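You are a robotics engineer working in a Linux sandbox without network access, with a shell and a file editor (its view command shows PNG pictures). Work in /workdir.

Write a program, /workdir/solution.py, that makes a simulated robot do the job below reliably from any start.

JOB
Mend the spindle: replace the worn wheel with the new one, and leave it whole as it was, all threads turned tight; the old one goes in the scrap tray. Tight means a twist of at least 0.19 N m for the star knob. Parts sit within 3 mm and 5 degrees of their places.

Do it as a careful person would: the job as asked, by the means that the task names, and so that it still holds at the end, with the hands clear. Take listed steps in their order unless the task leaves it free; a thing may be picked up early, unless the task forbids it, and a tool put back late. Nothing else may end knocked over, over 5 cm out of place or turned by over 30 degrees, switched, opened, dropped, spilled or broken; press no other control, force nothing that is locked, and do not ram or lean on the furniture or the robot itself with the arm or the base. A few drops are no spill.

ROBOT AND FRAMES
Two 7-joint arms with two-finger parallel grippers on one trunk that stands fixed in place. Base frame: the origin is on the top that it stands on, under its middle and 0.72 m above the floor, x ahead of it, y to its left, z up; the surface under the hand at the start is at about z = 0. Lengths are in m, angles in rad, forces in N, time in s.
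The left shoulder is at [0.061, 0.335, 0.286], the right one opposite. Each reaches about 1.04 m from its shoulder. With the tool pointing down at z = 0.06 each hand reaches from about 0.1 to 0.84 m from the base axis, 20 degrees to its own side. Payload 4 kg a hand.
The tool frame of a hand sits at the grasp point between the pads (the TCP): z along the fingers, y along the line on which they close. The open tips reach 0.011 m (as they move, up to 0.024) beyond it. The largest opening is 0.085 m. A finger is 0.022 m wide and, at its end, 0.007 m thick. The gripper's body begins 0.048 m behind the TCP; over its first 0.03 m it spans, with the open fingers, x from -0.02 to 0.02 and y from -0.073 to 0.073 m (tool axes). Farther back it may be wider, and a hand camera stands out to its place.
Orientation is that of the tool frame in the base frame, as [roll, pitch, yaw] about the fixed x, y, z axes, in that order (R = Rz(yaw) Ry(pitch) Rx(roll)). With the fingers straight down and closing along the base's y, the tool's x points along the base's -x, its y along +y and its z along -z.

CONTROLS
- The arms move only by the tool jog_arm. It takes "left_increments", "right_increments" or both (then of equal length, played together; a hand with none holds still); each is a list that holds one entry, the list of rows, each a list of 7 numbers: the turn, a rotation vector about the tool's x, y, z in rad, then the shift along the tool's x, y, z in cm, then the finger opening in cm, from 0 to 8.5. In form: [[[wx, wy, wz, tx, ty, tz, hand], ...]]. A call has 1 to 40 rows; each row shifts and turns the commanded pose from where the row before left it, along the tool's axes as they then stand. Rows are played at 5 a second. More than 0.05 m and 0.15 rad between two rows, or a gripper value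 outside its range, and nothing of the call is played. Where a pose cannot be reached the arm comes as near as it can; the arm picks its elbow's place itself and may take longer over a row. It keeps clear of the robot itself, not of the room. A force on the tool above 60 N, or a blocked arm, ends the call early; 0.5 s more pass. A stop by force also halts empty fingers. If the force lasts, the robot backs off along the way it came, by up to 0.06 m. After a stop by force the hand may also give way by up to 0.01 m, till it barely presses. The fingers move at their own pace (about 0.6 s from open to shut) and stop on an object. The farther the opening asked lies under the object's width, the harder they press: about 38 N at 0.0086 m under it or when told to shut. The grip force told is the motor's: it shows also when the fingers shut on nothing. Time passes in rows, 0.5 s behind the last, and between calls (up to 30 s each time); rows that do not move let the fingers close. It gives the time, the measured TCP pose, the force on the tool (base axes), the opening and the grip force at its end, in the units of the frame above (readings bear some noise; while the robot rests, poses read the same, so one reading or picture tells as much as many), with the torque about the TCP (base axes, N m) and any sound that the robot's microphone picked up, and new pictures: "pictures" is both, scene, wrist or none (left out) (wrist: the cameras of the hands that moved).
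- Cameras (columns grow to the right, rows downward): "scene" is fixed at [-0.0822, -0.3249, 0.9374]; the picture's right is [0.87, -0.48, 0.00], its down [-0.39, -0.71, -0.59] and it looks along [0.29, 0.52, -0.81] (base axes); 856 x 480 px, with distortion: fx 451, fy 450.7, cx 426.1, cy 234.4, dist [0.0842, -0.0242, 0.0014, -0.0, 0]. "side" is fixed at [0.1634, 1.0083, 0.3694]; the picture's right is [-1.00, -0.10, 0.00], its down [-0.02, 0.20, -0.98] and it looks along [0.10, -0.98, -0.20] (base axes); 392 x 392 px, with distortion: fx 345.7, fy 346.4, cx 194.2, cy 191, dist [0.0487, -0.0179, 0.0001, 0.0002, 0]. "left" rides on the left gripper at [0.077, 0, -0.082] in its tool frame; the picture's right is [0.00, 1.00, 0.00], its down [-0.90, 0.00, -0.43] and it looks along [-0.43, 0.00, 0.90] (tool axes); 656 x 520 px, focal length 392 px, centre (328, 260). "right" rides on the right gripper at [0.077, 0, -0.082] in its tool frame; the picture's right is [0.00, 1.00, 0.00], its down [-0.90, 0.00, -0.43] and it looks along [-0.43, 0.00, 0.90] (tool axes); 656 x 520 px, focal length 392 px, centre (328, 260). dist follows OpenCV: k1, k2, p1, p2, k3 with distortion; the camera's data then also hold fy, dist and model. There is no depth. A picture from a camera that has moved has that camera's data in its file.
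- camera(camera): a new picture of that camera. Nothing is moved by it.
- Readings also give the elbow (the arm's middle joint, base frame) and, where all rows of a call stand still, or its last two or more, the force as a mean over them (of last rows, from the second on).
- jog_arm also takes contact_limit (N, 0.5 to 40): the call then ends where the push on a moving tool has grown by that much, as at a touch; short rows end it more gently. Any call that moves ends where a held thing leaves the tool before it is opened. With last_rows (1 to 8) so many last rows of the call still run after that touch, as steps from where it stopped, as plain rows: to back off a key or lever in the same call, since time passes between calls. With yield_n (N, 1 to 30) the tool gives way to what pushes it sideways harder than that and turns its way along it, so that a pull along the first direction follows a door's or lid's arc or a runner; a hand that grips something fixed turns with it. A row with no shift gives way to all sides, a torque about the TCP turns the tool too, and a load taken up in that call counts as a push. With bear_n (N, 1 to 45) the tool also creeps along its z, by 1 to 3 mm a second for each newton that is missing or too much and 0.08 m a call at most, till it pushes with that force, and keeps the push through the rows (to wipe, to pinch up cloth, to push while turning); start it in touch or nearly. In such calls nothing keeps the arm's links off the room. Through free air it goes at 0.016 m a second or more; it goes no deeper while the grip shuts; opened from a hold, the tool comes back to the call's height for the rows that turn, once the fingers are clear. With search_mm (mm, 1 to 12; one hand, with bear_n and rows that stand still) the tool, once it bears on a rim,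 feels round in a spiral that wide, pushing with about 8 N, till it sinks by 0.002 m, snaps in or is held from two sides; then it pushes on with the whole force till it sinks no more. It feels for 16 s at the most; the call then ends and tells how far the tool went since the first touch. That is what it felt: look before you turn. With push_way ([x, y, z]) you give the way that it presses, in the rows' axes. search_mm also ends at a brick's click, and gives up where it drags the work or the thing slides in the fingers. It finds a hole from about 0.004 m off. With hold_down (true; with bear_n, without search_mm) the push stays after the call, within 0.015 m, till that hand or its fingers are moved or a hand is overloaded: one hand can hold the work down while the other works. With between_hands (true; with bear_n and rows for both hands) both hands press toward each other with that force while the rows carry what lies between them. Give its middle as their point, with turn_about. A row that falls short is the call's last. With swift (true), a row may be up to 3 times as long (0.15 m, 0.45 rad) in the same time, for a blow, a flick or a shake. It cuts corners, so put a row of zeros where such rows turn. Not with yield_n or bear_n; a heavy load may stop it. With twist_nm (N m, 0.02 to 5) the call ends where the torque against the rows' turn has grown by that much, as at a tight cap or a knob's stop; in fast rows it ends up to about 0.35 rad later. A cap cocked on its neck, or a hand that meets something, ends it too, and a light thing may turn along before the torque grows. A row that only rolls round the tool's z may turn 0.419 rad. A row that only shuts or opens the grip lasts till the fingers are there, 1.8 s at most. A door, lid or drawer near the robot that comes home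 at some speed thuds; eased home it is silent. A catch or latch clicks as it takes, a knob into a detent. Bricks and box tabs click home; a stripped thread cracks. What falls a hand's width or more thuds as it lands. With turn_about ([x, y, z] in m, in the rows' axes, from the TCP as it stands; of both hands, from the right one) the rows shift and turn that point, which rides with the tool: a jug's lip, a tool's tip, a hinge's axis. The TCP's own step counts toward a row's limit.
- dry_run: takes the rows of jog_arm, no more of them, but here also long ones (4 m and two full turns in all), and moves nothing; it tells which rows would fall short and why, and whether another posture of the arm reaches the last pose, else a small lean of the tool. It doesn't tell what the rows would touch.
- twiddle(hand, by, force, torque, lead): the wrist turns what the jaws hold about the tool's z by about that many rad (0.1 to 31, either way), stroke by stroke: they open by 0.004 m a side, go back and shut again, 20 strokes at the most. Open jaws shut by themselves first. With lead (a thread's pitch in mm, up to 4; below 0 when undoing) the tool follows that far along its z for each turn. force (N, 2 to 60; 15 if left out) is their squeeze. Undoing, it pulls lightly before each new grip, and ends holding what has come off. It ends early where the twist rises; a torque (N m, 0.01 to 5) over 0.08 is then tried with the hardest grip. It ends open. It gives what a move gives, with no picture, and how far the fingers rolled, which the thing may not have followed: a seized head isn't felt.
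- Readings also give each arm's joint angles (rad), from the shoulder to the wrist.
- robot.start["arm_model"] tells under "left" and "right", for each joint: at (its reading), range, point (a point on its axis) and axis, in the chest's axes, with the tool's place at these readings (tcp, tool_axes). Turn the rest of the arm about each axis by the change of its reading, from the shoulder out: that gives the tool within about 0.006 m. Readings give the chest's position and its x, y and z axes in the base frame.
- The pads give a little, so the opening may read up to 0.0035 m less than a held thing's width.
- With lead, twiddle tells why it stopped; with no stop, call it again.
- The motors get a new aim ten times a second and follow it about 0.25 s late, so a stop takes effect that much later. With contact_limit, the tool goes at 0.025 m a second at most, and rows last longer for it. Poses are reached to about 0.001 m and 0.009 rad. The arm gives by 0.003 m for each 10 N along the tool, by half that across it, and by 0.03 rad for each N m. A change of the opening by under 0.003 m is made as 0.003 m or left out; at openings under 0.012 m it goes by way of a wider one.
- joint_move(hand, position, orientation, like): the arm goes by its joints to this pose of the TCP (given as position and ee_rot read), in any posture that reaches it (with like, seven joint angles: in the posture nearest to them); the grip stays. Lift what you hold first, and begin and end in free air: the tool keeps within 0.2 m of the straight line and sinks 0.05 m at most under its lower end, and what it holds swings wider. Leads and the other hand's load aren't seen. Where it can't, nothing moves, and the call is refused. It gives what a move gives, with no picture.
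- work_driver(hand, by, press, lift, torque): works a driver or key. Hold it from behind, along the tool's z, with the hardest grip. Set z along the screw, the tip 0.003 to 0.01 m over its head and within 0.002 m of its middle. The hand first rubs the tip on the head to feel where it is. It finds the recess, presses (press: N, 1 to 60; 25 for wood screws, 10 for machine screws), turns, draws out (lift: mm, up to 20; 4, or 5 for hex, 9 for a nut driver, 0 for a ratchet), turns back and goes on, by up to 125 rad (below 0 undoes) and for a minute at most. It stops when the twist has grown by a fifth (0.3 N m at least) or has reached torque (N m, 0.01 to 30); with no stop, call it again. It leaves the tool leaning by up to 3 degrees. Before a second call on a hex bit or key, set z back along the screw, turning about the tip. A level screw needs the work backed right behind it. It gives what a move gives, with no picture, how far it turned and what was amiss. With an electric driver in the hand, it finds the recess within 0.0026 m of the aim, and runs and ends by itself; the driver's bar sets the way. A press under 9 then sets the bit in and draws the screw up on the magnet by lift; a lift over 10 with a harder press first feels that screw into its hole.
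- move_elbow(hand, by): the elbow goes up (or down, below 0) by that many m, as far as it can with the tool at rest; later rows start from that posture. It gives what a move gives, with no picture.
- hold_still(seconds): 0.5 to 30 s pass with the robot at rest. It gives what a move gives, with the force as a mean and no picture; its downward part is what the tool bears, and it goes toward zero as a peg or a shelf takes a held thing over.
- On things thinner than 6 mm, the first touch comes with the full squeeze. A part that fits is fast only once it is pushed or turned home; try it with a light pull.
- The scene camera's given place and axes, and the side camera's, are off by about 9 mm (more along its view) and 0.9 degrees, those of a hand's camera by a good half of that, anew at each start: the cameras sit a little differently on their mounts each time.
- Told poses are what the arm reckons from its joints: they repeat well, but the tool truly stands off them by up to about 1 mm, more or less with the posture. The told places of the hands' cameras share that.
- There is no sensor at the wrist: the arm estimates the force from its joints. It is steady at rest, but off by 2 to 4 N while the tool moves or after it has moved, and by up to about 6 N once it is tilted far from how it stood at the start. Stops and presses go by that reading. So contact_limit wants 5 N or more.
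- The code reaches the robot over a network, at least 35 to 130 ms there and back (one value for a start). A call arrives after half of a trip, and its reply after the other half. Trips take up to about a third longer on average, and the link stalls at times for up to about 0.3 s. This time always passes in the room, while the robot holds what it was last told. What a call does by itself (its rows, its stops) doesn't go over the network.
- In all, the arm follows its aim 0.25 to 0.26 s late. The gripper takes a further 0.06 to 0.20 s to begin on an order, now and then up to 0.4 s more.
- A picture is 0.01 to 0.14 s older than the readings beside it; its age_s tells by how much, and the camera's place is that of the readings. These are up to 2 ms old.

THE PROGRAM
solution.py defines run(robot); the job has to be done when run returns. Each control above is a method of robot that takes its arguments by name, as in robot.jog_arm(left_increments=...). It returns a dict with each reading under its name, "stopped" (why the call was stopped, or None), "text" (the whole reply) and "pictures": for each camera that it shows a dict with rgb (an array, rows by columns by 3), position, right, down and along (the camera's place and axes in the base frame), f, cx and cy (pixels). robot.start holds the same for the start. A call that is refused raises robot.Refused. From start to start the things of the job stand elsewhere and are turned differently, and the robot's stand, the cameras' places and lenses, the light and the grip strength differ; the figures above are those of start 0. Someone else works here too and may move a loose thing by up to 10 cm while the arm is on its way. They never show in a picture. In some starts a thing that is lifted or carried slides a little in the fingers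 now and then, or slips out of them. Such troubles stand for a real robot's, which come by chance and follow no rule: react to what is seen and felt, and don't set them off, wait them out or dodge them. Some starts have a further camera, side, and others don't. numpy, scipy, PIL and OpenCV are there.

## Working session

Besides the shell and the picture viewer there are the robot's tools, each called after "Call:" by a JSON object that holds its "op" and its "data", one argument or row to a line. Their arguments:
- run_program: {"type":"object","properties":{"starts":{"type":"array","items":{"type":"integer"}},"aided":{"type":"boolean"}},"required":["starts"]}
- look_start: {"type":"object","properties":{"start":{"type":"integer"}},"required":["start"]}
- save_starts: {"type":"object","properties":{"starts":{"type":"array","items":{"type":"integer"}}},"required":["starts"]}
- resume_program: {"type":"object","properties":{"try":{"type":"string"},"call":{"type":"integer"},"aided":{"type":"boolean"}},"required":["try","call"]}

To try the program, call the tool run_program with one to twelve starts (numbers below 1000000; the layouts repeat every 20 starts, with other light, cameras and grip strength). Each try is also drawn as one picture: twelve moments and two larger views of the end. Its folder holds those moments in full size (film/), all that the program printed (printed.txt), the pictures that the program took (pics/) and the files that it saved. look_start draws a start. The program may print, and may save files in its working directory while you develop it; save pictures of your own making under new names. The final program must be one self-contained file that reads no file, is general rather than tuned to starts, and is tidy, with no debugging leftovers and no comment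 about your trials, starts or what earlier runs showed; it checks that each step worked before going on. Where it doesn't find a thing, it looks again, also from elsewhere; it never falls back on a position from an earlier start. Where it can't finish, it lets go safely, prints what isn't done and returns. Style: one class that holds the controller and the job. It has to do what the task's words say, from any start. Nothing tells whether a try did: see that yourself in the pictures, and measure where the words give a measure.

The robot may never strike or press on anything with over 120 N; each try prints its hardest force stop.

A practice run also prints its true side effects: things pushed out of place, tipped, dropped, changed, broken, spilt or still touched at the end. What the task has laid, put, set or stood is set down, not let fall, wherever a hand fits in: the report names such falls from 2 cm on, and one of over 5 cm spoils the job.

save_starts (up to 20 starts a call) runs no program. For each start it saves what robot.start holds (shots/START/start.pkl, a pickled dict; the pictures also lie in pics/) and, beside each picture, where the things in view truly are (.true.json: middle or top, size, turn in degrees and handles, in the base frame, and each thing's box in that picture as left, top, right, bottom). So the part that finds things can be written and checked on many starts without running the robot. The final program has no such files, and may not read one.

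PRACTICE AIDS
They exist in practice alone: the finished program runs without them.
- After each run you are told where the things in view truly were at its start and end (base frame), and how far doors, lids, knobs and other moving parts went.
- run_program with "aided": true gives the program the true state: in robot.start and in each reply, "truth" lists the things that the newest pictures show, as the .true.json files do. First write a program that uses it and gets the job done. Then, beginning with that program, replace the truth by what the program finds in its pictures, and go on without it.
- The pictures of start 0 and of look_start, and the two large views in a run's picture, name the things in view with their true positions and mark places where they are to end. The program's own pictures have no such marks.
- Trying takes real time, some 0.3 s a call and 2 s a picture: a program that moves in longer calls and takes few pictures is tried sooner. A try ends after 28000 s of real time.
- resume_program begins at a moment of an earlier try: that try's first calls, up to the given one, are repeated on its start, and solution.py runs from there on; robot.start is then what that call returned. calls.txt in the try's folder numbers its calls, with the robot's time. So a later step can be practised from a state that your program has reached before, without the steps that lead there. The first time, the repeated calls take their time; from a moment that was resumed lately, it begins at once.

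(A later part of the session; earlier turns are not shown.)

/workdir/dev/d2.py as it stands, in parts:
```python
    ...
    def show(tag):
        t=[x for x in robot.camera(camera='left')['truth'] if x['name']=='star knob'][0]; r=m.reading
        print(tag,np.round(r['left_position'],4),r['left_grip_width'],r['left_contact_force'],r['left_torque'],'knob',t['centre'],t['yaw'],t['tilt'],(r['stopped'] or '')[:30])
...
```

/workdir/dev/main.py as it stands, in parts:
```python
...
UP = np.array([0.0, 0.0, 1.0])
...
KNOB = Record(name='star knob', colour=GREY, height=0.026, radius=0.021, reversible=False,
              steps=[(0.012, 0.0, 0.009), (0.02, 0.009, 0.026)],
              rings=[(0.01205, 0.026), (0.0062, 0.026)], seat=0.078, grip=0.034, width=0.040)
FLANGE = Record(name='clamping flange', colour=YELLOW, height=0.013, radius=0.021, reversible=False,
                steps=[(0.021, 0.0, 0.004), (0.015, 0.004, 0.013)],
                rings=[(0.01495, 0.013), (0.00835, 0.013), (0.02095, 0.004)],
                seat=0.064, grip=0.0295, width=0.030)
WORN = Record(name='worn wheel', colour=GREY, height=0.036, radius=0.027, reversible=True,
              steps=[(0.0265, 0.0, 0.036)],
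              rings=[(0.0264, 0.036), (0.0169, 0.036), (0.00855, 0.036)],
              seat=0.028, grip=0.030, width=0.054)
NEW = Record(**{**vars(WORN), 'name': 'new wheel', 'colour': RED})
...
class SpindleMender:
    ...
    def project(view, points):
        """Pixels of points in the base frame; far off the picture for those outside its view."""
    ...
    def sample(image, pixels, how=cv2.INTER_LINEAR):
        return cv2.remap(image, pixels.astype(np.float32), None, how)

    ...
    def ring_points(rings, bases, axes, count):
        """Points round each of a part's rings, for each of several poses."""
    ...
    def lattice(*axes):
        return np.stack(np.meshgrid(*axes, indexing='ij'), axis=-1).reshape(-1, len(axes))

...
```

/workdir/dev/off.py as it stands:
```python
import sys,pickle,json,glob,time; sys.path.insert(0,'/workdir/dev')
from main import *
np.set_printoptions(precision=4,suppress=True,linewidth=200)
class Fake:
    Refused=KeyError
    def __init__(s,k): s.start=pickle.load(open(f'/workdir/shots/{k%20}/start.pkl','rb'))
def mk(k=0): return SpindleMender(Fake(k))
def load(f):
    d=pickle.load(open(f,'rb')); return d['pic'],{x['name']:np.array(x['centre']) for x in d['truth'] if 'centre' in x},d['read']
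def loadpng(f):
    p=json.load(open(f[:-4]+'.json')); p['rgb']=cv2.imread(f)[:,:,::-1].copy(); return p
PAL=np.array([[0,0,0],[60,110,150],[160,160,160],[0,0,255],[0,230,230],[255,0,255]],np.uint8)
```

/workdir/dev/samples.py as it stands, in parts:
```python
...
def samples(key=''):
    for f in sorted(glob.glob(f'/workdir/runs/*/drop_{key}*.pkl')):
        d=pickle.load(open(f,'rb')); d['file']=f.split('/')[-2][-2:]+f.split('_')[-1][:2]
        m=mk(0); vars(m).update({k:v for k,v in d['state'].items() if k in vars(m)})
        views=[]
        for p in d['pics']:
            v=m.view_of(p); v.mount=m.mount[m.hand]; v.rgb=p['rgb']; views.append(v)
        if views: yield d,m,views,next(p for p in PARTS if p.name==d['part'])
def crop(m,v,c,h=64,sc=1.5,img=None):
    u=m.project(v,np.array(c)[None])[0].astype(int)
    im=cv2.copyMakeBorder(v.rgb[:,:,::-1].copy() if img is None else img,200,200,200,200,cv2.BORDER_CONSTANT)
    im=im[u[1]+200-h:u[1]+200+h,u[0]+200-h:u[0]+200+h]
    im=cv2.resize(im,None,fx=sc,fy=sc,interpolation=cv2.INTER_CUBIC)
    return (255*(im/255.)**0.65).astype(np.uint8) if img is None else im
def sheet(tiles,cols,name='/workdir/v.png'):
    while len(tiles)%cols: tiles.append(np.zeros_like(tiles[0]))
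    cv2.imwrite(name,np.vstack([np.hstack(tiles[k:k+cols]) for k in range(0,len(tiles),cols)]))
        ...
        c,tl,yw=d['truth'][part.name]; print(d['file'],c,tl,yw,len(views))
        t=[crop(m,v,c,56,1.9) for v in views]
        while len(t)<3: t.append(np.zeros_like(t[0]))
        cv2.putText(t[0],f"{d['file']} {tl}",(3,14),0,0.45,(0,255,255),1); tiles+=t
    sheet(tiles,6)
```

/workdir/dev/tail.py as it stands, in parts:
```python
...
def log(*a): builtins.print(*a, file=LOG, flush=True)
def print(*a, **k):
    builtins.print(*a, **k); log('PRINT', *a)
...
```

View /workdir/v.png

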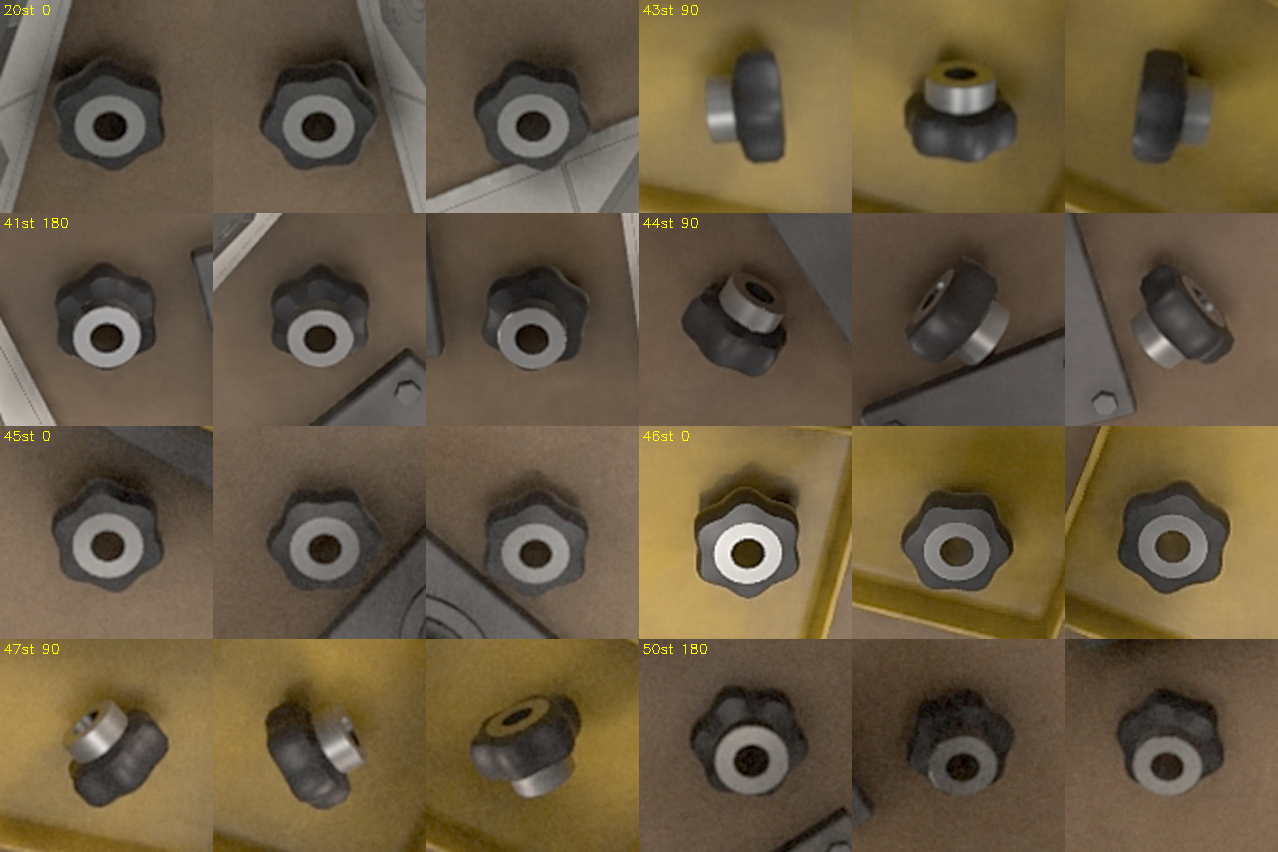

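```bash
cd /workdir; sed -i 's/crop(m,v,c,56,1.9)/crop(m,v,c,64,1.1)/; s/sheet(tiles,6)/sheet(tiles,9)/' dev/samples.py; python3 dev/samples.py clamping worn new
```

```text
20cl [0.312 0.023 0.007] 0 -77.0 3
43cl [ 0.185 -0.08   0.014] 22 -127.0 3
41cl [ 0.203 -0.225  0.014] 21 -65.0 2
44cl [ 0.363 -0.013  0.007] 180 151.0 3
45cl [0.29  0.031 0.017] 0 -79.0 3
46cl [ 0.246 -0.09   0.017] 0 -90.0 3
48cl [0.31  0.018 0.007] 178 9.0 3
51cl [ 0.263 -0.043  0.017] 0 -105.0 3
20wo [0.155 0.193 0.018] 0 -51.0 2
43wo [0.369 0.005 0.027] 90 155.0 3
44wo [0.318 0.054 0.027] 90 167.0 3
45wo [ 0.349 -0.078  0.027] 90 23.0 3
46wo [ 0.289 -0.22   0.031] 90 148.0 3
50wo [0.236 0.109 0.029] 10 -110.0 3
20ne [0.301 0.092 0.018] 0 116.0 3
41ne [ 0.229 -0.129  0.042] 131 -54.0 3
45ne [0.215 0.025 0.037] 90 129.0 3
46ne [0.373 0.03  0.027] 90 27.0 3
47ne [0.327 0.048 0.025] 163 -82.0 3
51ne [0.125 0.124 0.027] 90 -52.0 3
```

View /workdir/v.png

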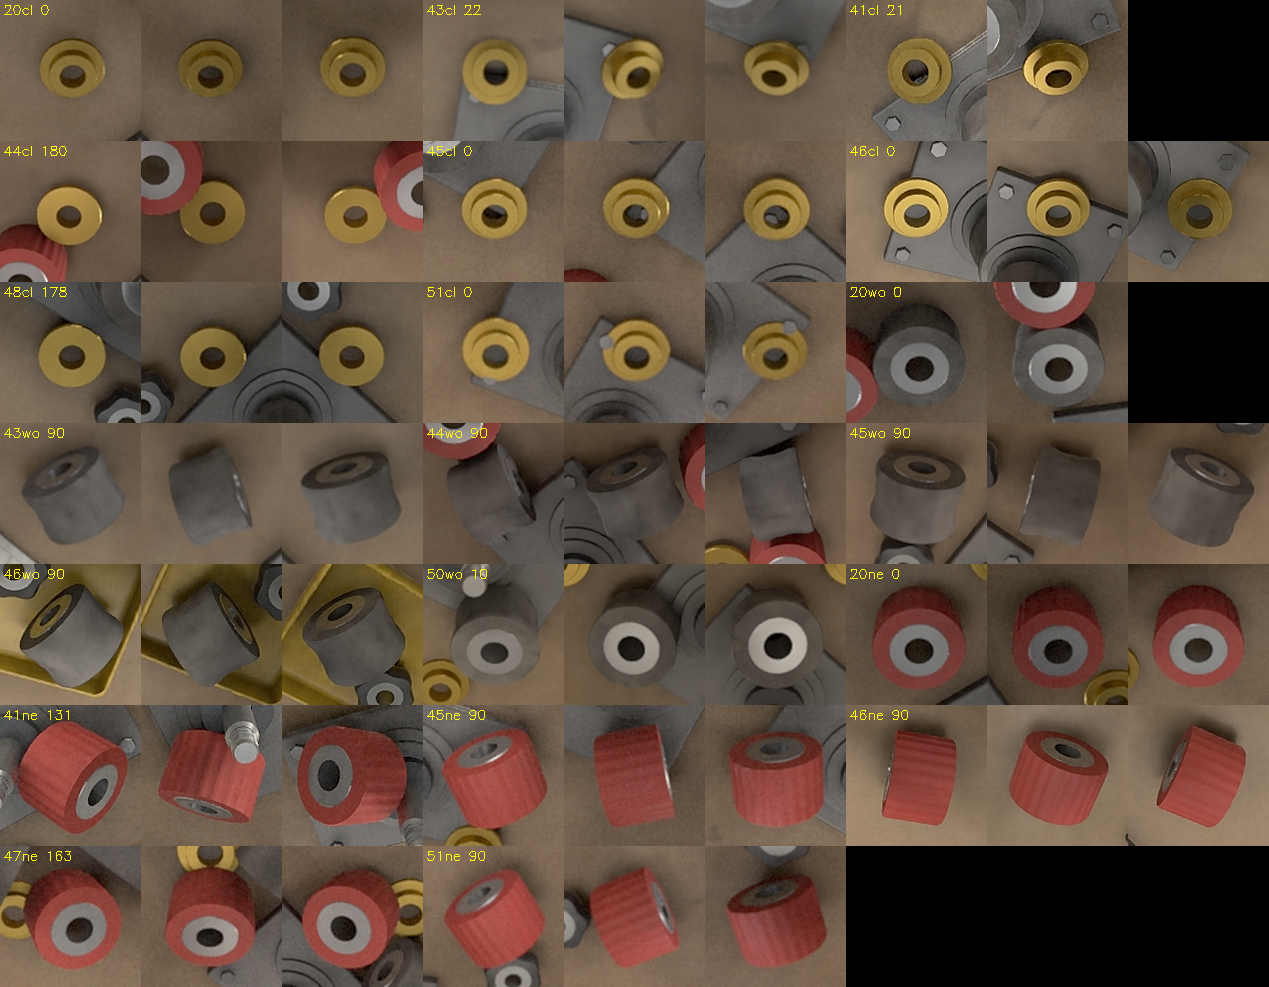

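```bash
cd /workdir/dev; cat > est.py <<'E'
from samples import *
KNOB.profile=[(0.0062, 0), (0.012, 0), (0.012, 0.009), (0.019, 0.0105), (0.019, 0.0245), (0.012, 0.026), (0.0062, 0.026)]
FLANGE.profile=[(0.00835, 0), (0.021, 0), (0.021, 0.004), (0.015, 0.004), (0.015, 0.013), (0.00835, 0.013)]
WORN.profile=NEW.profile=[(0.00855, 0), (0.0169, 0), (0.0265, 0), (0.0265, 0.036), (0.0169, 0.036), (0.00855, 0.036)]
PAR=dict(base=0.2,col=0.3,blur=1.5,floor=0.05)
class M(SpindleMender):
    @staticmethod
    def grain(view):
        smooth = cv2.GaussianBlur(view.shade, (0, 0), 1.0)
        dx, dy = (cv2.Sobel(smooth, cv2.CV_32F, *order) / 8 for order in ((1, 0), (0, 1)))
        xx, yy, xy = (np.sum(a * b, axis=-1) for a, b in ((dx, dx), (dy, dy), (dx, dy)))
        return np.dstack([xx - yy, 2 * xy]) / (xx + yy + PAR['floor'])[..., None]

    def strokes(self, view, part, middle, axes):
        """Short strokes along the edges of a part, for each of several axes: their two ends in
        pixels, and whether they show."""
        bases = middle - axes * part.height / 2
        ray = (view.origin - middle) / np.linalg.norm(view.origin - middle)
        rings = self.ring_points(part.profile, bases, axes, 48)
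        lines = [(rings, np.roll(rings, 1, axis=2))]
        spoke = np.cross(axes, ray)
        spoke /= np.linalg.norm(spoke, axis=-1, keepdims=True)
        for (radius, bottom), (upper, top) in zip(part.profile, part.profile[1:]):
            for side in (-radius, radius) if radius == upper else ():
                flank = (bases + side * spoke)[:, None] + np.linspace(bottom, top, 13)[:, None] * axes[:, None]
                lines.append((flank[:, 1:], flank[:, :-1]))
        ends = np.concatenate([np.reshape(line, (2, len(axes), -1, 3)) for line in lines], axis=2)
        sight = ends[0] - bases[:, None] + np.multiply.outer([0.001, 0.003, 0.007, 0.012], ray)[:, None, None]
        height = np.sum(sight * axes[:, None], axis=-1)
        solid = np.interp(height, *np.transpose(part.profile)[::-1], left=0, right=0)
        hidden = np.any(np.sum(sight ** 2, axis=-1) - height ** 2 < (0.99 * solid) ** 2, axis=0)
        return self.project(view, ends), ~hidden

    def match(self, views, part, middles, axes):
        """The middle and axis, of those given, at which the views show a part best; and how well."""
        centre = middles.mean(axis=(0, 1))
        scores, lengths = 0, 0
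        for view in views:
            origin = self.project(view, centre)
            scale = 0.001 * view.focal[0] / (view.axes[2] @ (centre - view.origin))
            spots = (self.project(view, middles) - origin) / scale
            ends, shows = self.strokes(view, part, centre, axes)
            ends = (ends - origin) / scale
            half, reach = int(abs(ends).max()) + 2, int(abs(spots).max()) + 2
            across = np.arange(-half - reach, half + reach + 1)
            evidence = np.dstack([self.grain(view), np.where(view.colour == part.colour, 1, -1)]).astype(np.float32)
            field = self.sample(cv2.GaussianBlur(evidence, (0, 0), PAR['blur']), origin + scale * np.dstack(np.meshgrid(across, across)))
            dx, dy = np.moveaxis(ends[1] - ends[0], -1, 0) * shows
            length = np.hypot(dx, dy)
            weights = np.dstack([dy ** 2 - dx ** 2, -2 * dx * dy, 0 * dx]) / (length[..., None] + 1e-9)
            maps = []
            for cells, weight, total in zip(np.round(ends.mean(axis=0)).astype(int) + half, weights, length.sum(axis=1)):
                stencil = np.zeros((2 * half + 1, 2 * half + 1, 3), np.float32)
                cv2.fillConvexPoly(stencil, cv2.convexHull(cells.astype(np.int32)), (0, 0, 1))
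                stencil *= PAR['col'] * 250 / stencil.sum()
                np.add.at(stencil, tuple(cells.T[::-1]), weight)
                maps.append(self.sample(cv2.matchTemplate(field, stencil, cv2.TM_CCORR), spots + reach) - PAR['base'] * total)
            scores, lengths = scores + np.array(maps), lengths + length.sum(axis=1)
        best, *where = np.unravel_index(scores.argmax(), scores.shape)
        self.sc=scores.max(axis=(1,2))
        return middles[tuple(where)], axes[best], scores.max() / lengths[best]

    @staticmethod
    def sphere(count):
        z = np.linspace(-1, 1, count)
        turn = np.arange(count) * 2.39996
        return np.stack([np.sqrt(1 - z ** 2) * np.cos(turn), np.sqrt(1 - z ** 2) * np.sin(turn), z], axis=1)

    def estimate(self, views, part, xy, within=0.036):
        middle, axis = np.r_[xy, 0.026], UP
        self.trace=[]
        for wide, deep, step, count, cone in [(within, 0.022, 0.002, 200, -2), (0.008, 0.012, 0.001, 600, -2), (0.003, 0.003, 0.0005, 8000, 0.97)]:
            across, up = (np.arange(-r, r + 1e-6, step) for r in (wide, deep))
            middles = middle + self.lattice(across, across, up).reshape(-1, len(up), 3)
            axes = self.sphere(count)
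            axes = axes[(axes @ axis > cone) & ((axes[:, 2] > -0.2) | (not part.reversible))]
            middle, axis, score = self.match(views, part, middles, axes)
            if count==600: self.margin=(self.sc.max()-self.sc[(abs(axes@axis) if part.reversible else axes@axis)<0.8].max())/self.sc.max()
        return middle, axis, score
if __name__=='__main__':
    for a in sys.argv[1:]:
        if '=' in a: PAR[a.split('=')[0]]=float(a.split('=')[1])
    tiles=[]; rng=np.random.default_rng(0)
    for key in [a for a in sys.argv[1:] if '=' not in a]:
      for d,m,views,part in samples(key):
        m.__class__=M; c,tl,yw=d['truth'][part.name]; t0=time.time()
        mid,ax,sc=m.estimate(views,part,d['guess']+rng.uniform(-1,1,2)*0.012)
        t=np.degrees(np.arccos(ax[2])); e=min(abs(t-tl),abs(180-t-tl)) if part.reversible else abs(t-tl)
        print(d['file'],((mid-c)*1000).round(1),tl,round(t),'BAD' if e>7 or np.linalg.norm(mid-c)>0.003 else '','sc %.2f marg %.2f'%(sc,m.margin),'%.1fs'%(time.time()-t0))
        t=[]
        for v in views:
            im=(255*(v.rgb[:,:,::-1]/255.)**0.65).astype(np.uint8).copy(); ends,sh=m.strokes(v,part,mid,ax[None])
            for p in ends[0,0][sh[0]]: cv2.circle(im,tuple(p.round().astype(int)),0,(0,255,0),-1)
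            t.append(crop(m,v,c,64,1.1,im))
        while len(t)<3: t.append(np.zeros_like(t[0]))
        tiles+=t
    sheet(tiles,9)
E
python3 est.py star clamping worn new
```

```text
20st [ 0.5 -0.7  1. ] 0 175 BAD sc 0.50 marg 0.02 6.7s
43st [-0.3  0.4  0. ] 90 89  sc 0.39 marg 0.55 6.5s
41st [ 0.4 -0.2  1. ] 180 180  sc 0.51 marg 0.31 5.8s
44st [ 2.7 -0.7  0. ] 90 102 BAD sc 0.39 marg 0.25 5.6s
45st [ 0.4 -0.   1.5] 0 175 BAD sc 0.50 marg 0.04 6.3s
46st [ 0.4 -0.   3. ] 0 175 BAD sc 0.50 marg 0.02 5.8s
47st [-0.1  0.8 -1. ] 90 91  sc 0.26 marg 0.46 5.8s
50st [ 0.3 -0.8  0. ] 180 178  sc 0.47 marg 0.36 6.4s
20cl [-1.  -0.2  0. ] 0 0  sc 0.59 marg 0.31 6.4s
43cl [0.1 0.8 1. ] 22 22  sc 0.59 marg 0.23 5.5s
41cl [0.1 0.3 1. ] 21 15  sc 0.58 marg 0.27 3.6s
44cl [ 0.1  0.4 -1. ] 180 176  sc 0.77 marg 0.21 5.4s
45cl [-0.4 -0.4 -1. ] 0 3  sc 0.68 marg 0.34 5.5s
46cl [ 0.5 -0.2 -1. ] 0 0  sc 0.66 marg 0.31 5.5s
48cl [-0.2  0.2 -0.5] 178 178  sc 0.85 marg 0.22 5.9s
51cl [-0.8 -0.   0. ] 0 0  sc 0.61 marg 0.34 5.4s
20wo [-0.7 -0.3  0. ] 0 0  sc 0.50 marg 0.56 2.9s
43wo [-1.   0.5  1. ] 90 90  sc 0.43 marg 0.76 4.4s
44wo [-0.1  0.2 -1. ] 90 90  sc 0.35 marg 0.70 4.6s
45wo [ 0.3 -0.2  0. ] 90 89  sc 0.45 marg 0.70 4.8s
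46wo [ 0.1 -0.1  0. ] 90 89  sc 0.50 marg 0.66 4.2s
50wo [-1.6  0.7  0. ] 10 11  sc 0.50 marg 0.45 4.3s
20ne [-1.1 -0.2  0. ] 0 1  sc 0.59 marg 0.75 4.3s
41ne [-0.4  0.6  1. ] 131 50  sc 0.56 marg 0.68 4.4s
45ne [0.1 0.3 0. ] 90 89  sc 0.61 marg 0.64 5.8s
46ne [ 0.1 -0.   0. ] 90 90  sc 0.59 marg 0.62 4.9s
47ne [-0.2  0.9  0. ] 163 14  sc 0.59 marg 0.74 4.7s
51ne [-0.8 -0.7  1. ] 90 89  sc 0.55 marg 0.61 4.0s
```

```bash
cd /workdir/dev; (python3 est.py star col=1.5 > /tmp/a.txt &  python3 est.py star col=3 blur=2 > /tmp/b.txt; wait); paste /tmp/a.txt /tmp/b.txt
```

```text
20st [ 33.  -42.7   4. ] 0 89 BAD sc 1.48 marg 0.01 5.9s	20st [ 41.5 -31.7  28.5] 0 69 BAD sc 2.78 marg 0.01 6.0s
43st [-0.3  0.4  0. ] 90 88  sc 0.54 marg 0.60 5.9s	43st [-0.8  0.4  0.5] 90 89  sc 0.63 marg 0.51 5.8s
41st [35.4 40.8 -8.5] 180 81 BAD sc 1.56 marg 0.07 5.6s	41st [64.4 19.8 12. ] 180 97 BAD sc 2.92 marg 0.01 5.6s
44st [-14.8 -51.7 -22. ] 90 63 BAD sc 1.39 marg 0.01 5.3s	44st [-13.8 -50.7 -19.5] 90 63 BAD sc 2.80 marg 0.01 5.3s
45st [-0.6 -0.5  8. ] 0 174 BAD sc 0.91 marg 0.02 5.8s	45st [-1.1 -1.   9. ] 0 174 BAD sc 1.44 marg 0.05 6.0s
46st [-0.6  1.   7. ] 0 175 BAD sc 0.71 marg 0.07 5.3s	46st [-0.6  1.   8. ] 0 172 BAD sc 0.95 marg 0.01 5.3s
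47st [0.4 1.8 5. ] 90 72 BAD sc 0.33 marg 0.45 5.5s	47st [0.9 1.8 5. ] 90 70 BAD sc 0.45 marg 0.43 5.4s
50st [ 0.3 -0.8  1. ] 180 178  sc 0.78 marg 0.28 6.0s	50st [ 0.3 -0.8  1. ] 180 178  sc 1.10 marg 0.08 6.1s
```

```bash
cd /workdir/dev; cat > t1.py <<'E'
from est import *
tiles=[]
for d,m,views,part in samples('star'):
    m.__class__=M; c,tl,yw=d['truth'][part.name]
    if tl==90: mid,ax,_=m.estimate(views,part,c[:2],0.01)
    else: ax=UP*(1 if tl==0 else -1)
    for v in views[:2]:
        im=crop(m,v,c,48,2.2); u=m.project(v,c).astype(int)
        ends,sh=m.strokes(v,part,c,ax[None]); o=im.copy()
        for p in ends[0,0][sh[0]]: cv2.circle(o,tuple(((p-u+48.5)*2.2-0.5).round().astype(int)),0,(0,255,0),-1)
        g=m.grain(v); hsv=np.dstack([(np.arctan2(g[...,1],g[...,0])/np.pi*90%180),np.full(g.shape[:2],255),255*np.linalg.norm(g,axis=-1)]).astype(np.uint8)
        tiles+=[o,crop(m,v,c,48,2.2,PAL[v.colour]),crop(m,v,c,48,2.2,cv2.cvtColor(hsv,cv2.COLOR_HSV2BGR))]
sheet(tiles[:30],6)
E
python3 t1.py
```

```text
(no output)
```

View /workdir/v.png

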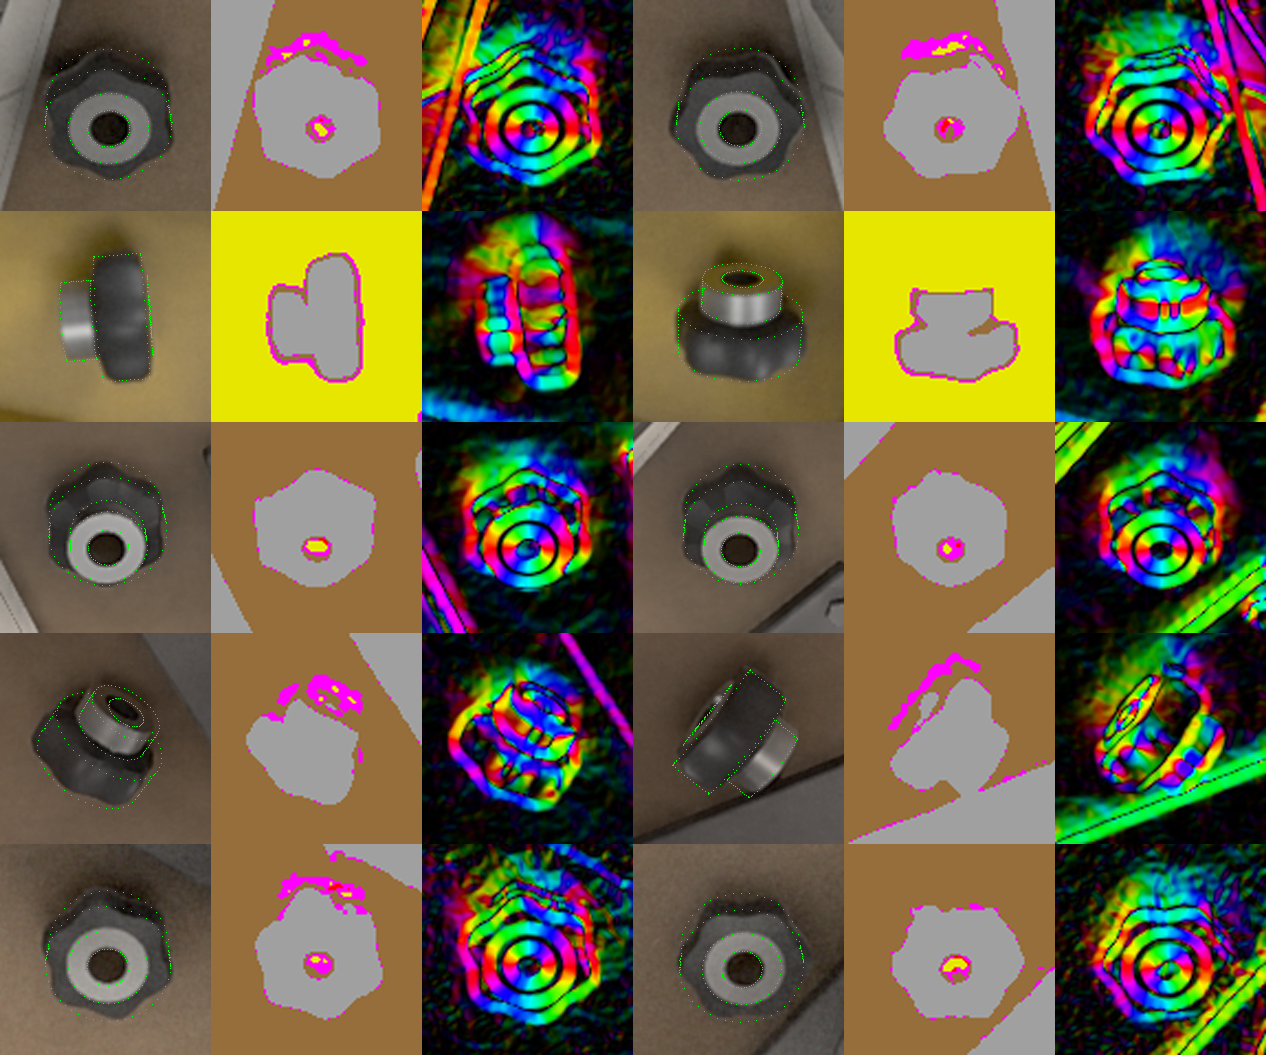

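```bash
cd /workdir/dev; cat > t2.py <<'E'
from est import *
S=list(samples('star'))
def prof(a,b,c,d): return [(0.0062, 0), (0.012, 0), (0.012, 0.009), (a, b), (c, d), (0.012, 0.026), (0.0062, 0.026)]
class M2(M):
    pass
axes=M.sphere(150); axes=np.r_[axes[abs(axes[:,2])>0.8]]
for pr in [(0.019,0.0105,0.019,0.0245),(0.0175,0.011,0.0175,0.026),(0.017,0.012,0.017,0.026),(0.018,0.013,0.018,0.025),(0.0185,0.014,0.0185,0.023),(0.0165,0.012,0.0165,0.026)]:
  for fl,bs in [(0.05,0.2),(0.3,0.15),(1.0,0.1)]:
    KNOB.profile=prof(*pr); PAR.update(floor=fl,base=bs,col=0.1); out=[]
    for d,m,views,part in S:
        m.__class__=M; c,tl,yw=d['truth'][part.name]
        if tl==90: continue
        a=np.arange(-2,2.1)*0.001; up=np.arange(-9,9.1)*0.001
        mid,ax,sc=m.match(views,part,c+m.lattice(a,a,up).reshape(-1,len(up),3),axes)
        s=1 if tl==0 else -1; g,b=m.sc[axes[:,2]*s>0].max(),m.sc[axes[:,2]*s<0].max()
        out.append((g-b)/max(g,b))
    print(pr,fl,np.round(out,2))
E
python3 t2.py
```

```text
(0.019, 0.0105, 0.019, 0.0245) 0.05 [-0.07  0.36 -0.08 -0.01  0.39]
(0.019, 0.0105, 0.019, 0.0245) 0.3 [-0.04  0.33 -0.07  0.02  0.41]
(0.019, 0.0105, 0.019, 0.0245) 1.0 [-0.04  0.28 -0.07  0.02  0.36]
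(0.0175, 0.011, 0.0175, 0.026) 0.05 [ 0.02  0.3  -0.1   0.03  0.39]
(0.0175, 0.011, 0.0175, 0.026) 0.3 [ 0.02  0.29 -0.11  0.04  0.38]
(0.0175, 0.011, 0.0175, 0.026) 1.0 [ 0.01  0.26 -0.11  0.04  0.35]
(0.017, 0.012, 0.017, 0.026) 0.05 [ 0.04  0.23 -0.08  0.05  0.32]
(0.017, 0.012, 0.017, 0.026) 0.3 [ 0.03  0.24 -0.09  0.06  0.32]
(0.017, 0.012, 0.017, 0.026) 1.0 [ 0.02  0.24 -0.09  0.05  0.31]
(0.018, 0.013, 0.018, 0.025) 0.05 [ 0.02  0.31 -0.06  0.07  0.4 ]
(0.018, 0.013, 0.018, 0.025) 0.3 [ 0.03  0.3  -0.07  0.08  0.42]
(0.018, 0.013, 0.018, 0.025) 1.0 [ 0.01  0.28 -0.08  0.06  0.39]
(0.0185, 0.014, 0.0185, 0.023) 0.05 [ 0.01  0.31 -0.05  0.07  0.36]
(0.0185, 0.014, 0.0185, 0.023) 0.3 [ 0.01  0.31 -0.06  0.07  0.39]
(0.0185, 0.014, 0.0185, 0.023) 1.0 [-0.01  0.29 -0.08  0.05  0.36]
(0.0165, 0.012, 0.0165, 0.026) 0.05 [ 0.02  0.22 -0.08  0.03  0.24]
(0.0165, 0.012, 0.0165, 0.026) 0.3 [ 0.    0.23 -0.1   0.03  0.26]
(0.0165, 0.012, 0.0165, 0.026) 1.0 [-0.01  0.23 -0.1   0.02  0.26]
```

```bash
cd /workdir/dev; python3 - <<'E'
s=open('est.py').read()
s=s.replace("stencil *= PAR['col'] * 250 / stencil.sum()","stencil = PAR['col'] * (stencil - cv2.GaussianBlur(stencil, (0, 0), PAR['dog']))")
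s=s.replace("int(abs(ends).max()) + 2","int(abs(ends).max()) + 8").replace("floor=0.05)","floor=0.3,dog=3,dark=0)")
s=s.replace("np.where(view.colour == part.colour, 1, -1)]","(view.colour == part.colour)-(part is KNOB)*PAR['dark']*2*np.log(view.shade.mean(-1)+1)]")
open('est.py','w').write(s)
s=open('t2.py').read()
s=s.replace("[(0.019,0.0105,0.019,0.0245),(0.0175,0.011,0.0175,0.026),(0.017,0.012,0.017,0.026),(0.018,0.013,0.018,0.025),(0.0185,0.014,0.0185,0.023),(0.0165,0.012,0.0165,0.026)]","[(0.018,0.013,0.018,0.025),(0.018,0.015,0.018,0.026)]")
s=s.replace("for fl,bs in [(0.05,0.2),(0.3,0.15),(1.0,0.1)]","for fl in [(1,3,0),(2,3,0),(1,3,1),(2,3,1),(1,3,3),(1,5,1)]").replace("floor=fl,base=bs,col=0.1","base=0.15,col=fl[0],dog=fl[1],dark=fl[2]")
open('t2.py','w').write(s)
E
python3 t2.py
```

```text
(0.018, 0.013, 0.018, 0.025) (1, 3, 0) [0.19 0.27 0.15 0.12 0.33]
(0.018, 0.013, 0.018, 0.025) (2, 3, 0) [0.18 0.2  0.16 0.09 0.26]
(0.018, 0.013, 0.018, 0.025) (1, 3, 1) [0.22 0.22 0.19 0.15 0.22]
(0.018, 0.013, 0.018, 0.025) (2, 3, 1) [0.2  0.13 0.17 0.11 0.13]
(0.018, 0.013, 0.018, 0.025) (1, 3, 3) [0.22 0.13 0.2  0.17 0.08]
(0.018, 0.013, 0.018, 0.025) (1, 5, 1) [0.19 0.12 0.16 0.12 0.11]
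(0.018, 0.015, 0.018, 0.026) (1, 3, 0) [0.21 0.29 0.19 0.15 0.36]
(0.018, 0.015, 0.018, 0.026) (2, 3, 0) [0.2  0.2  0.19 0.1  0.28]
(0.018, 0.015, 0.018, 0.026) (1, 3, 1) [0.23 0.21 0.21 0.15 0.24]
(0.018, 0.015, 0.018, 0.026) (2, 3, 1) [0.21 0.1  0.19 0.13 0.14]
(0.018, 0.015, 0.018, 0.026) (1, 3, 3) [0.23 0.09 0.22 0.18 0.1 ]
(0.018, 0.015, 0.018, 0.026) (1, 5, 1) [0.19 0.11 0.18 0.13 0.13]
```

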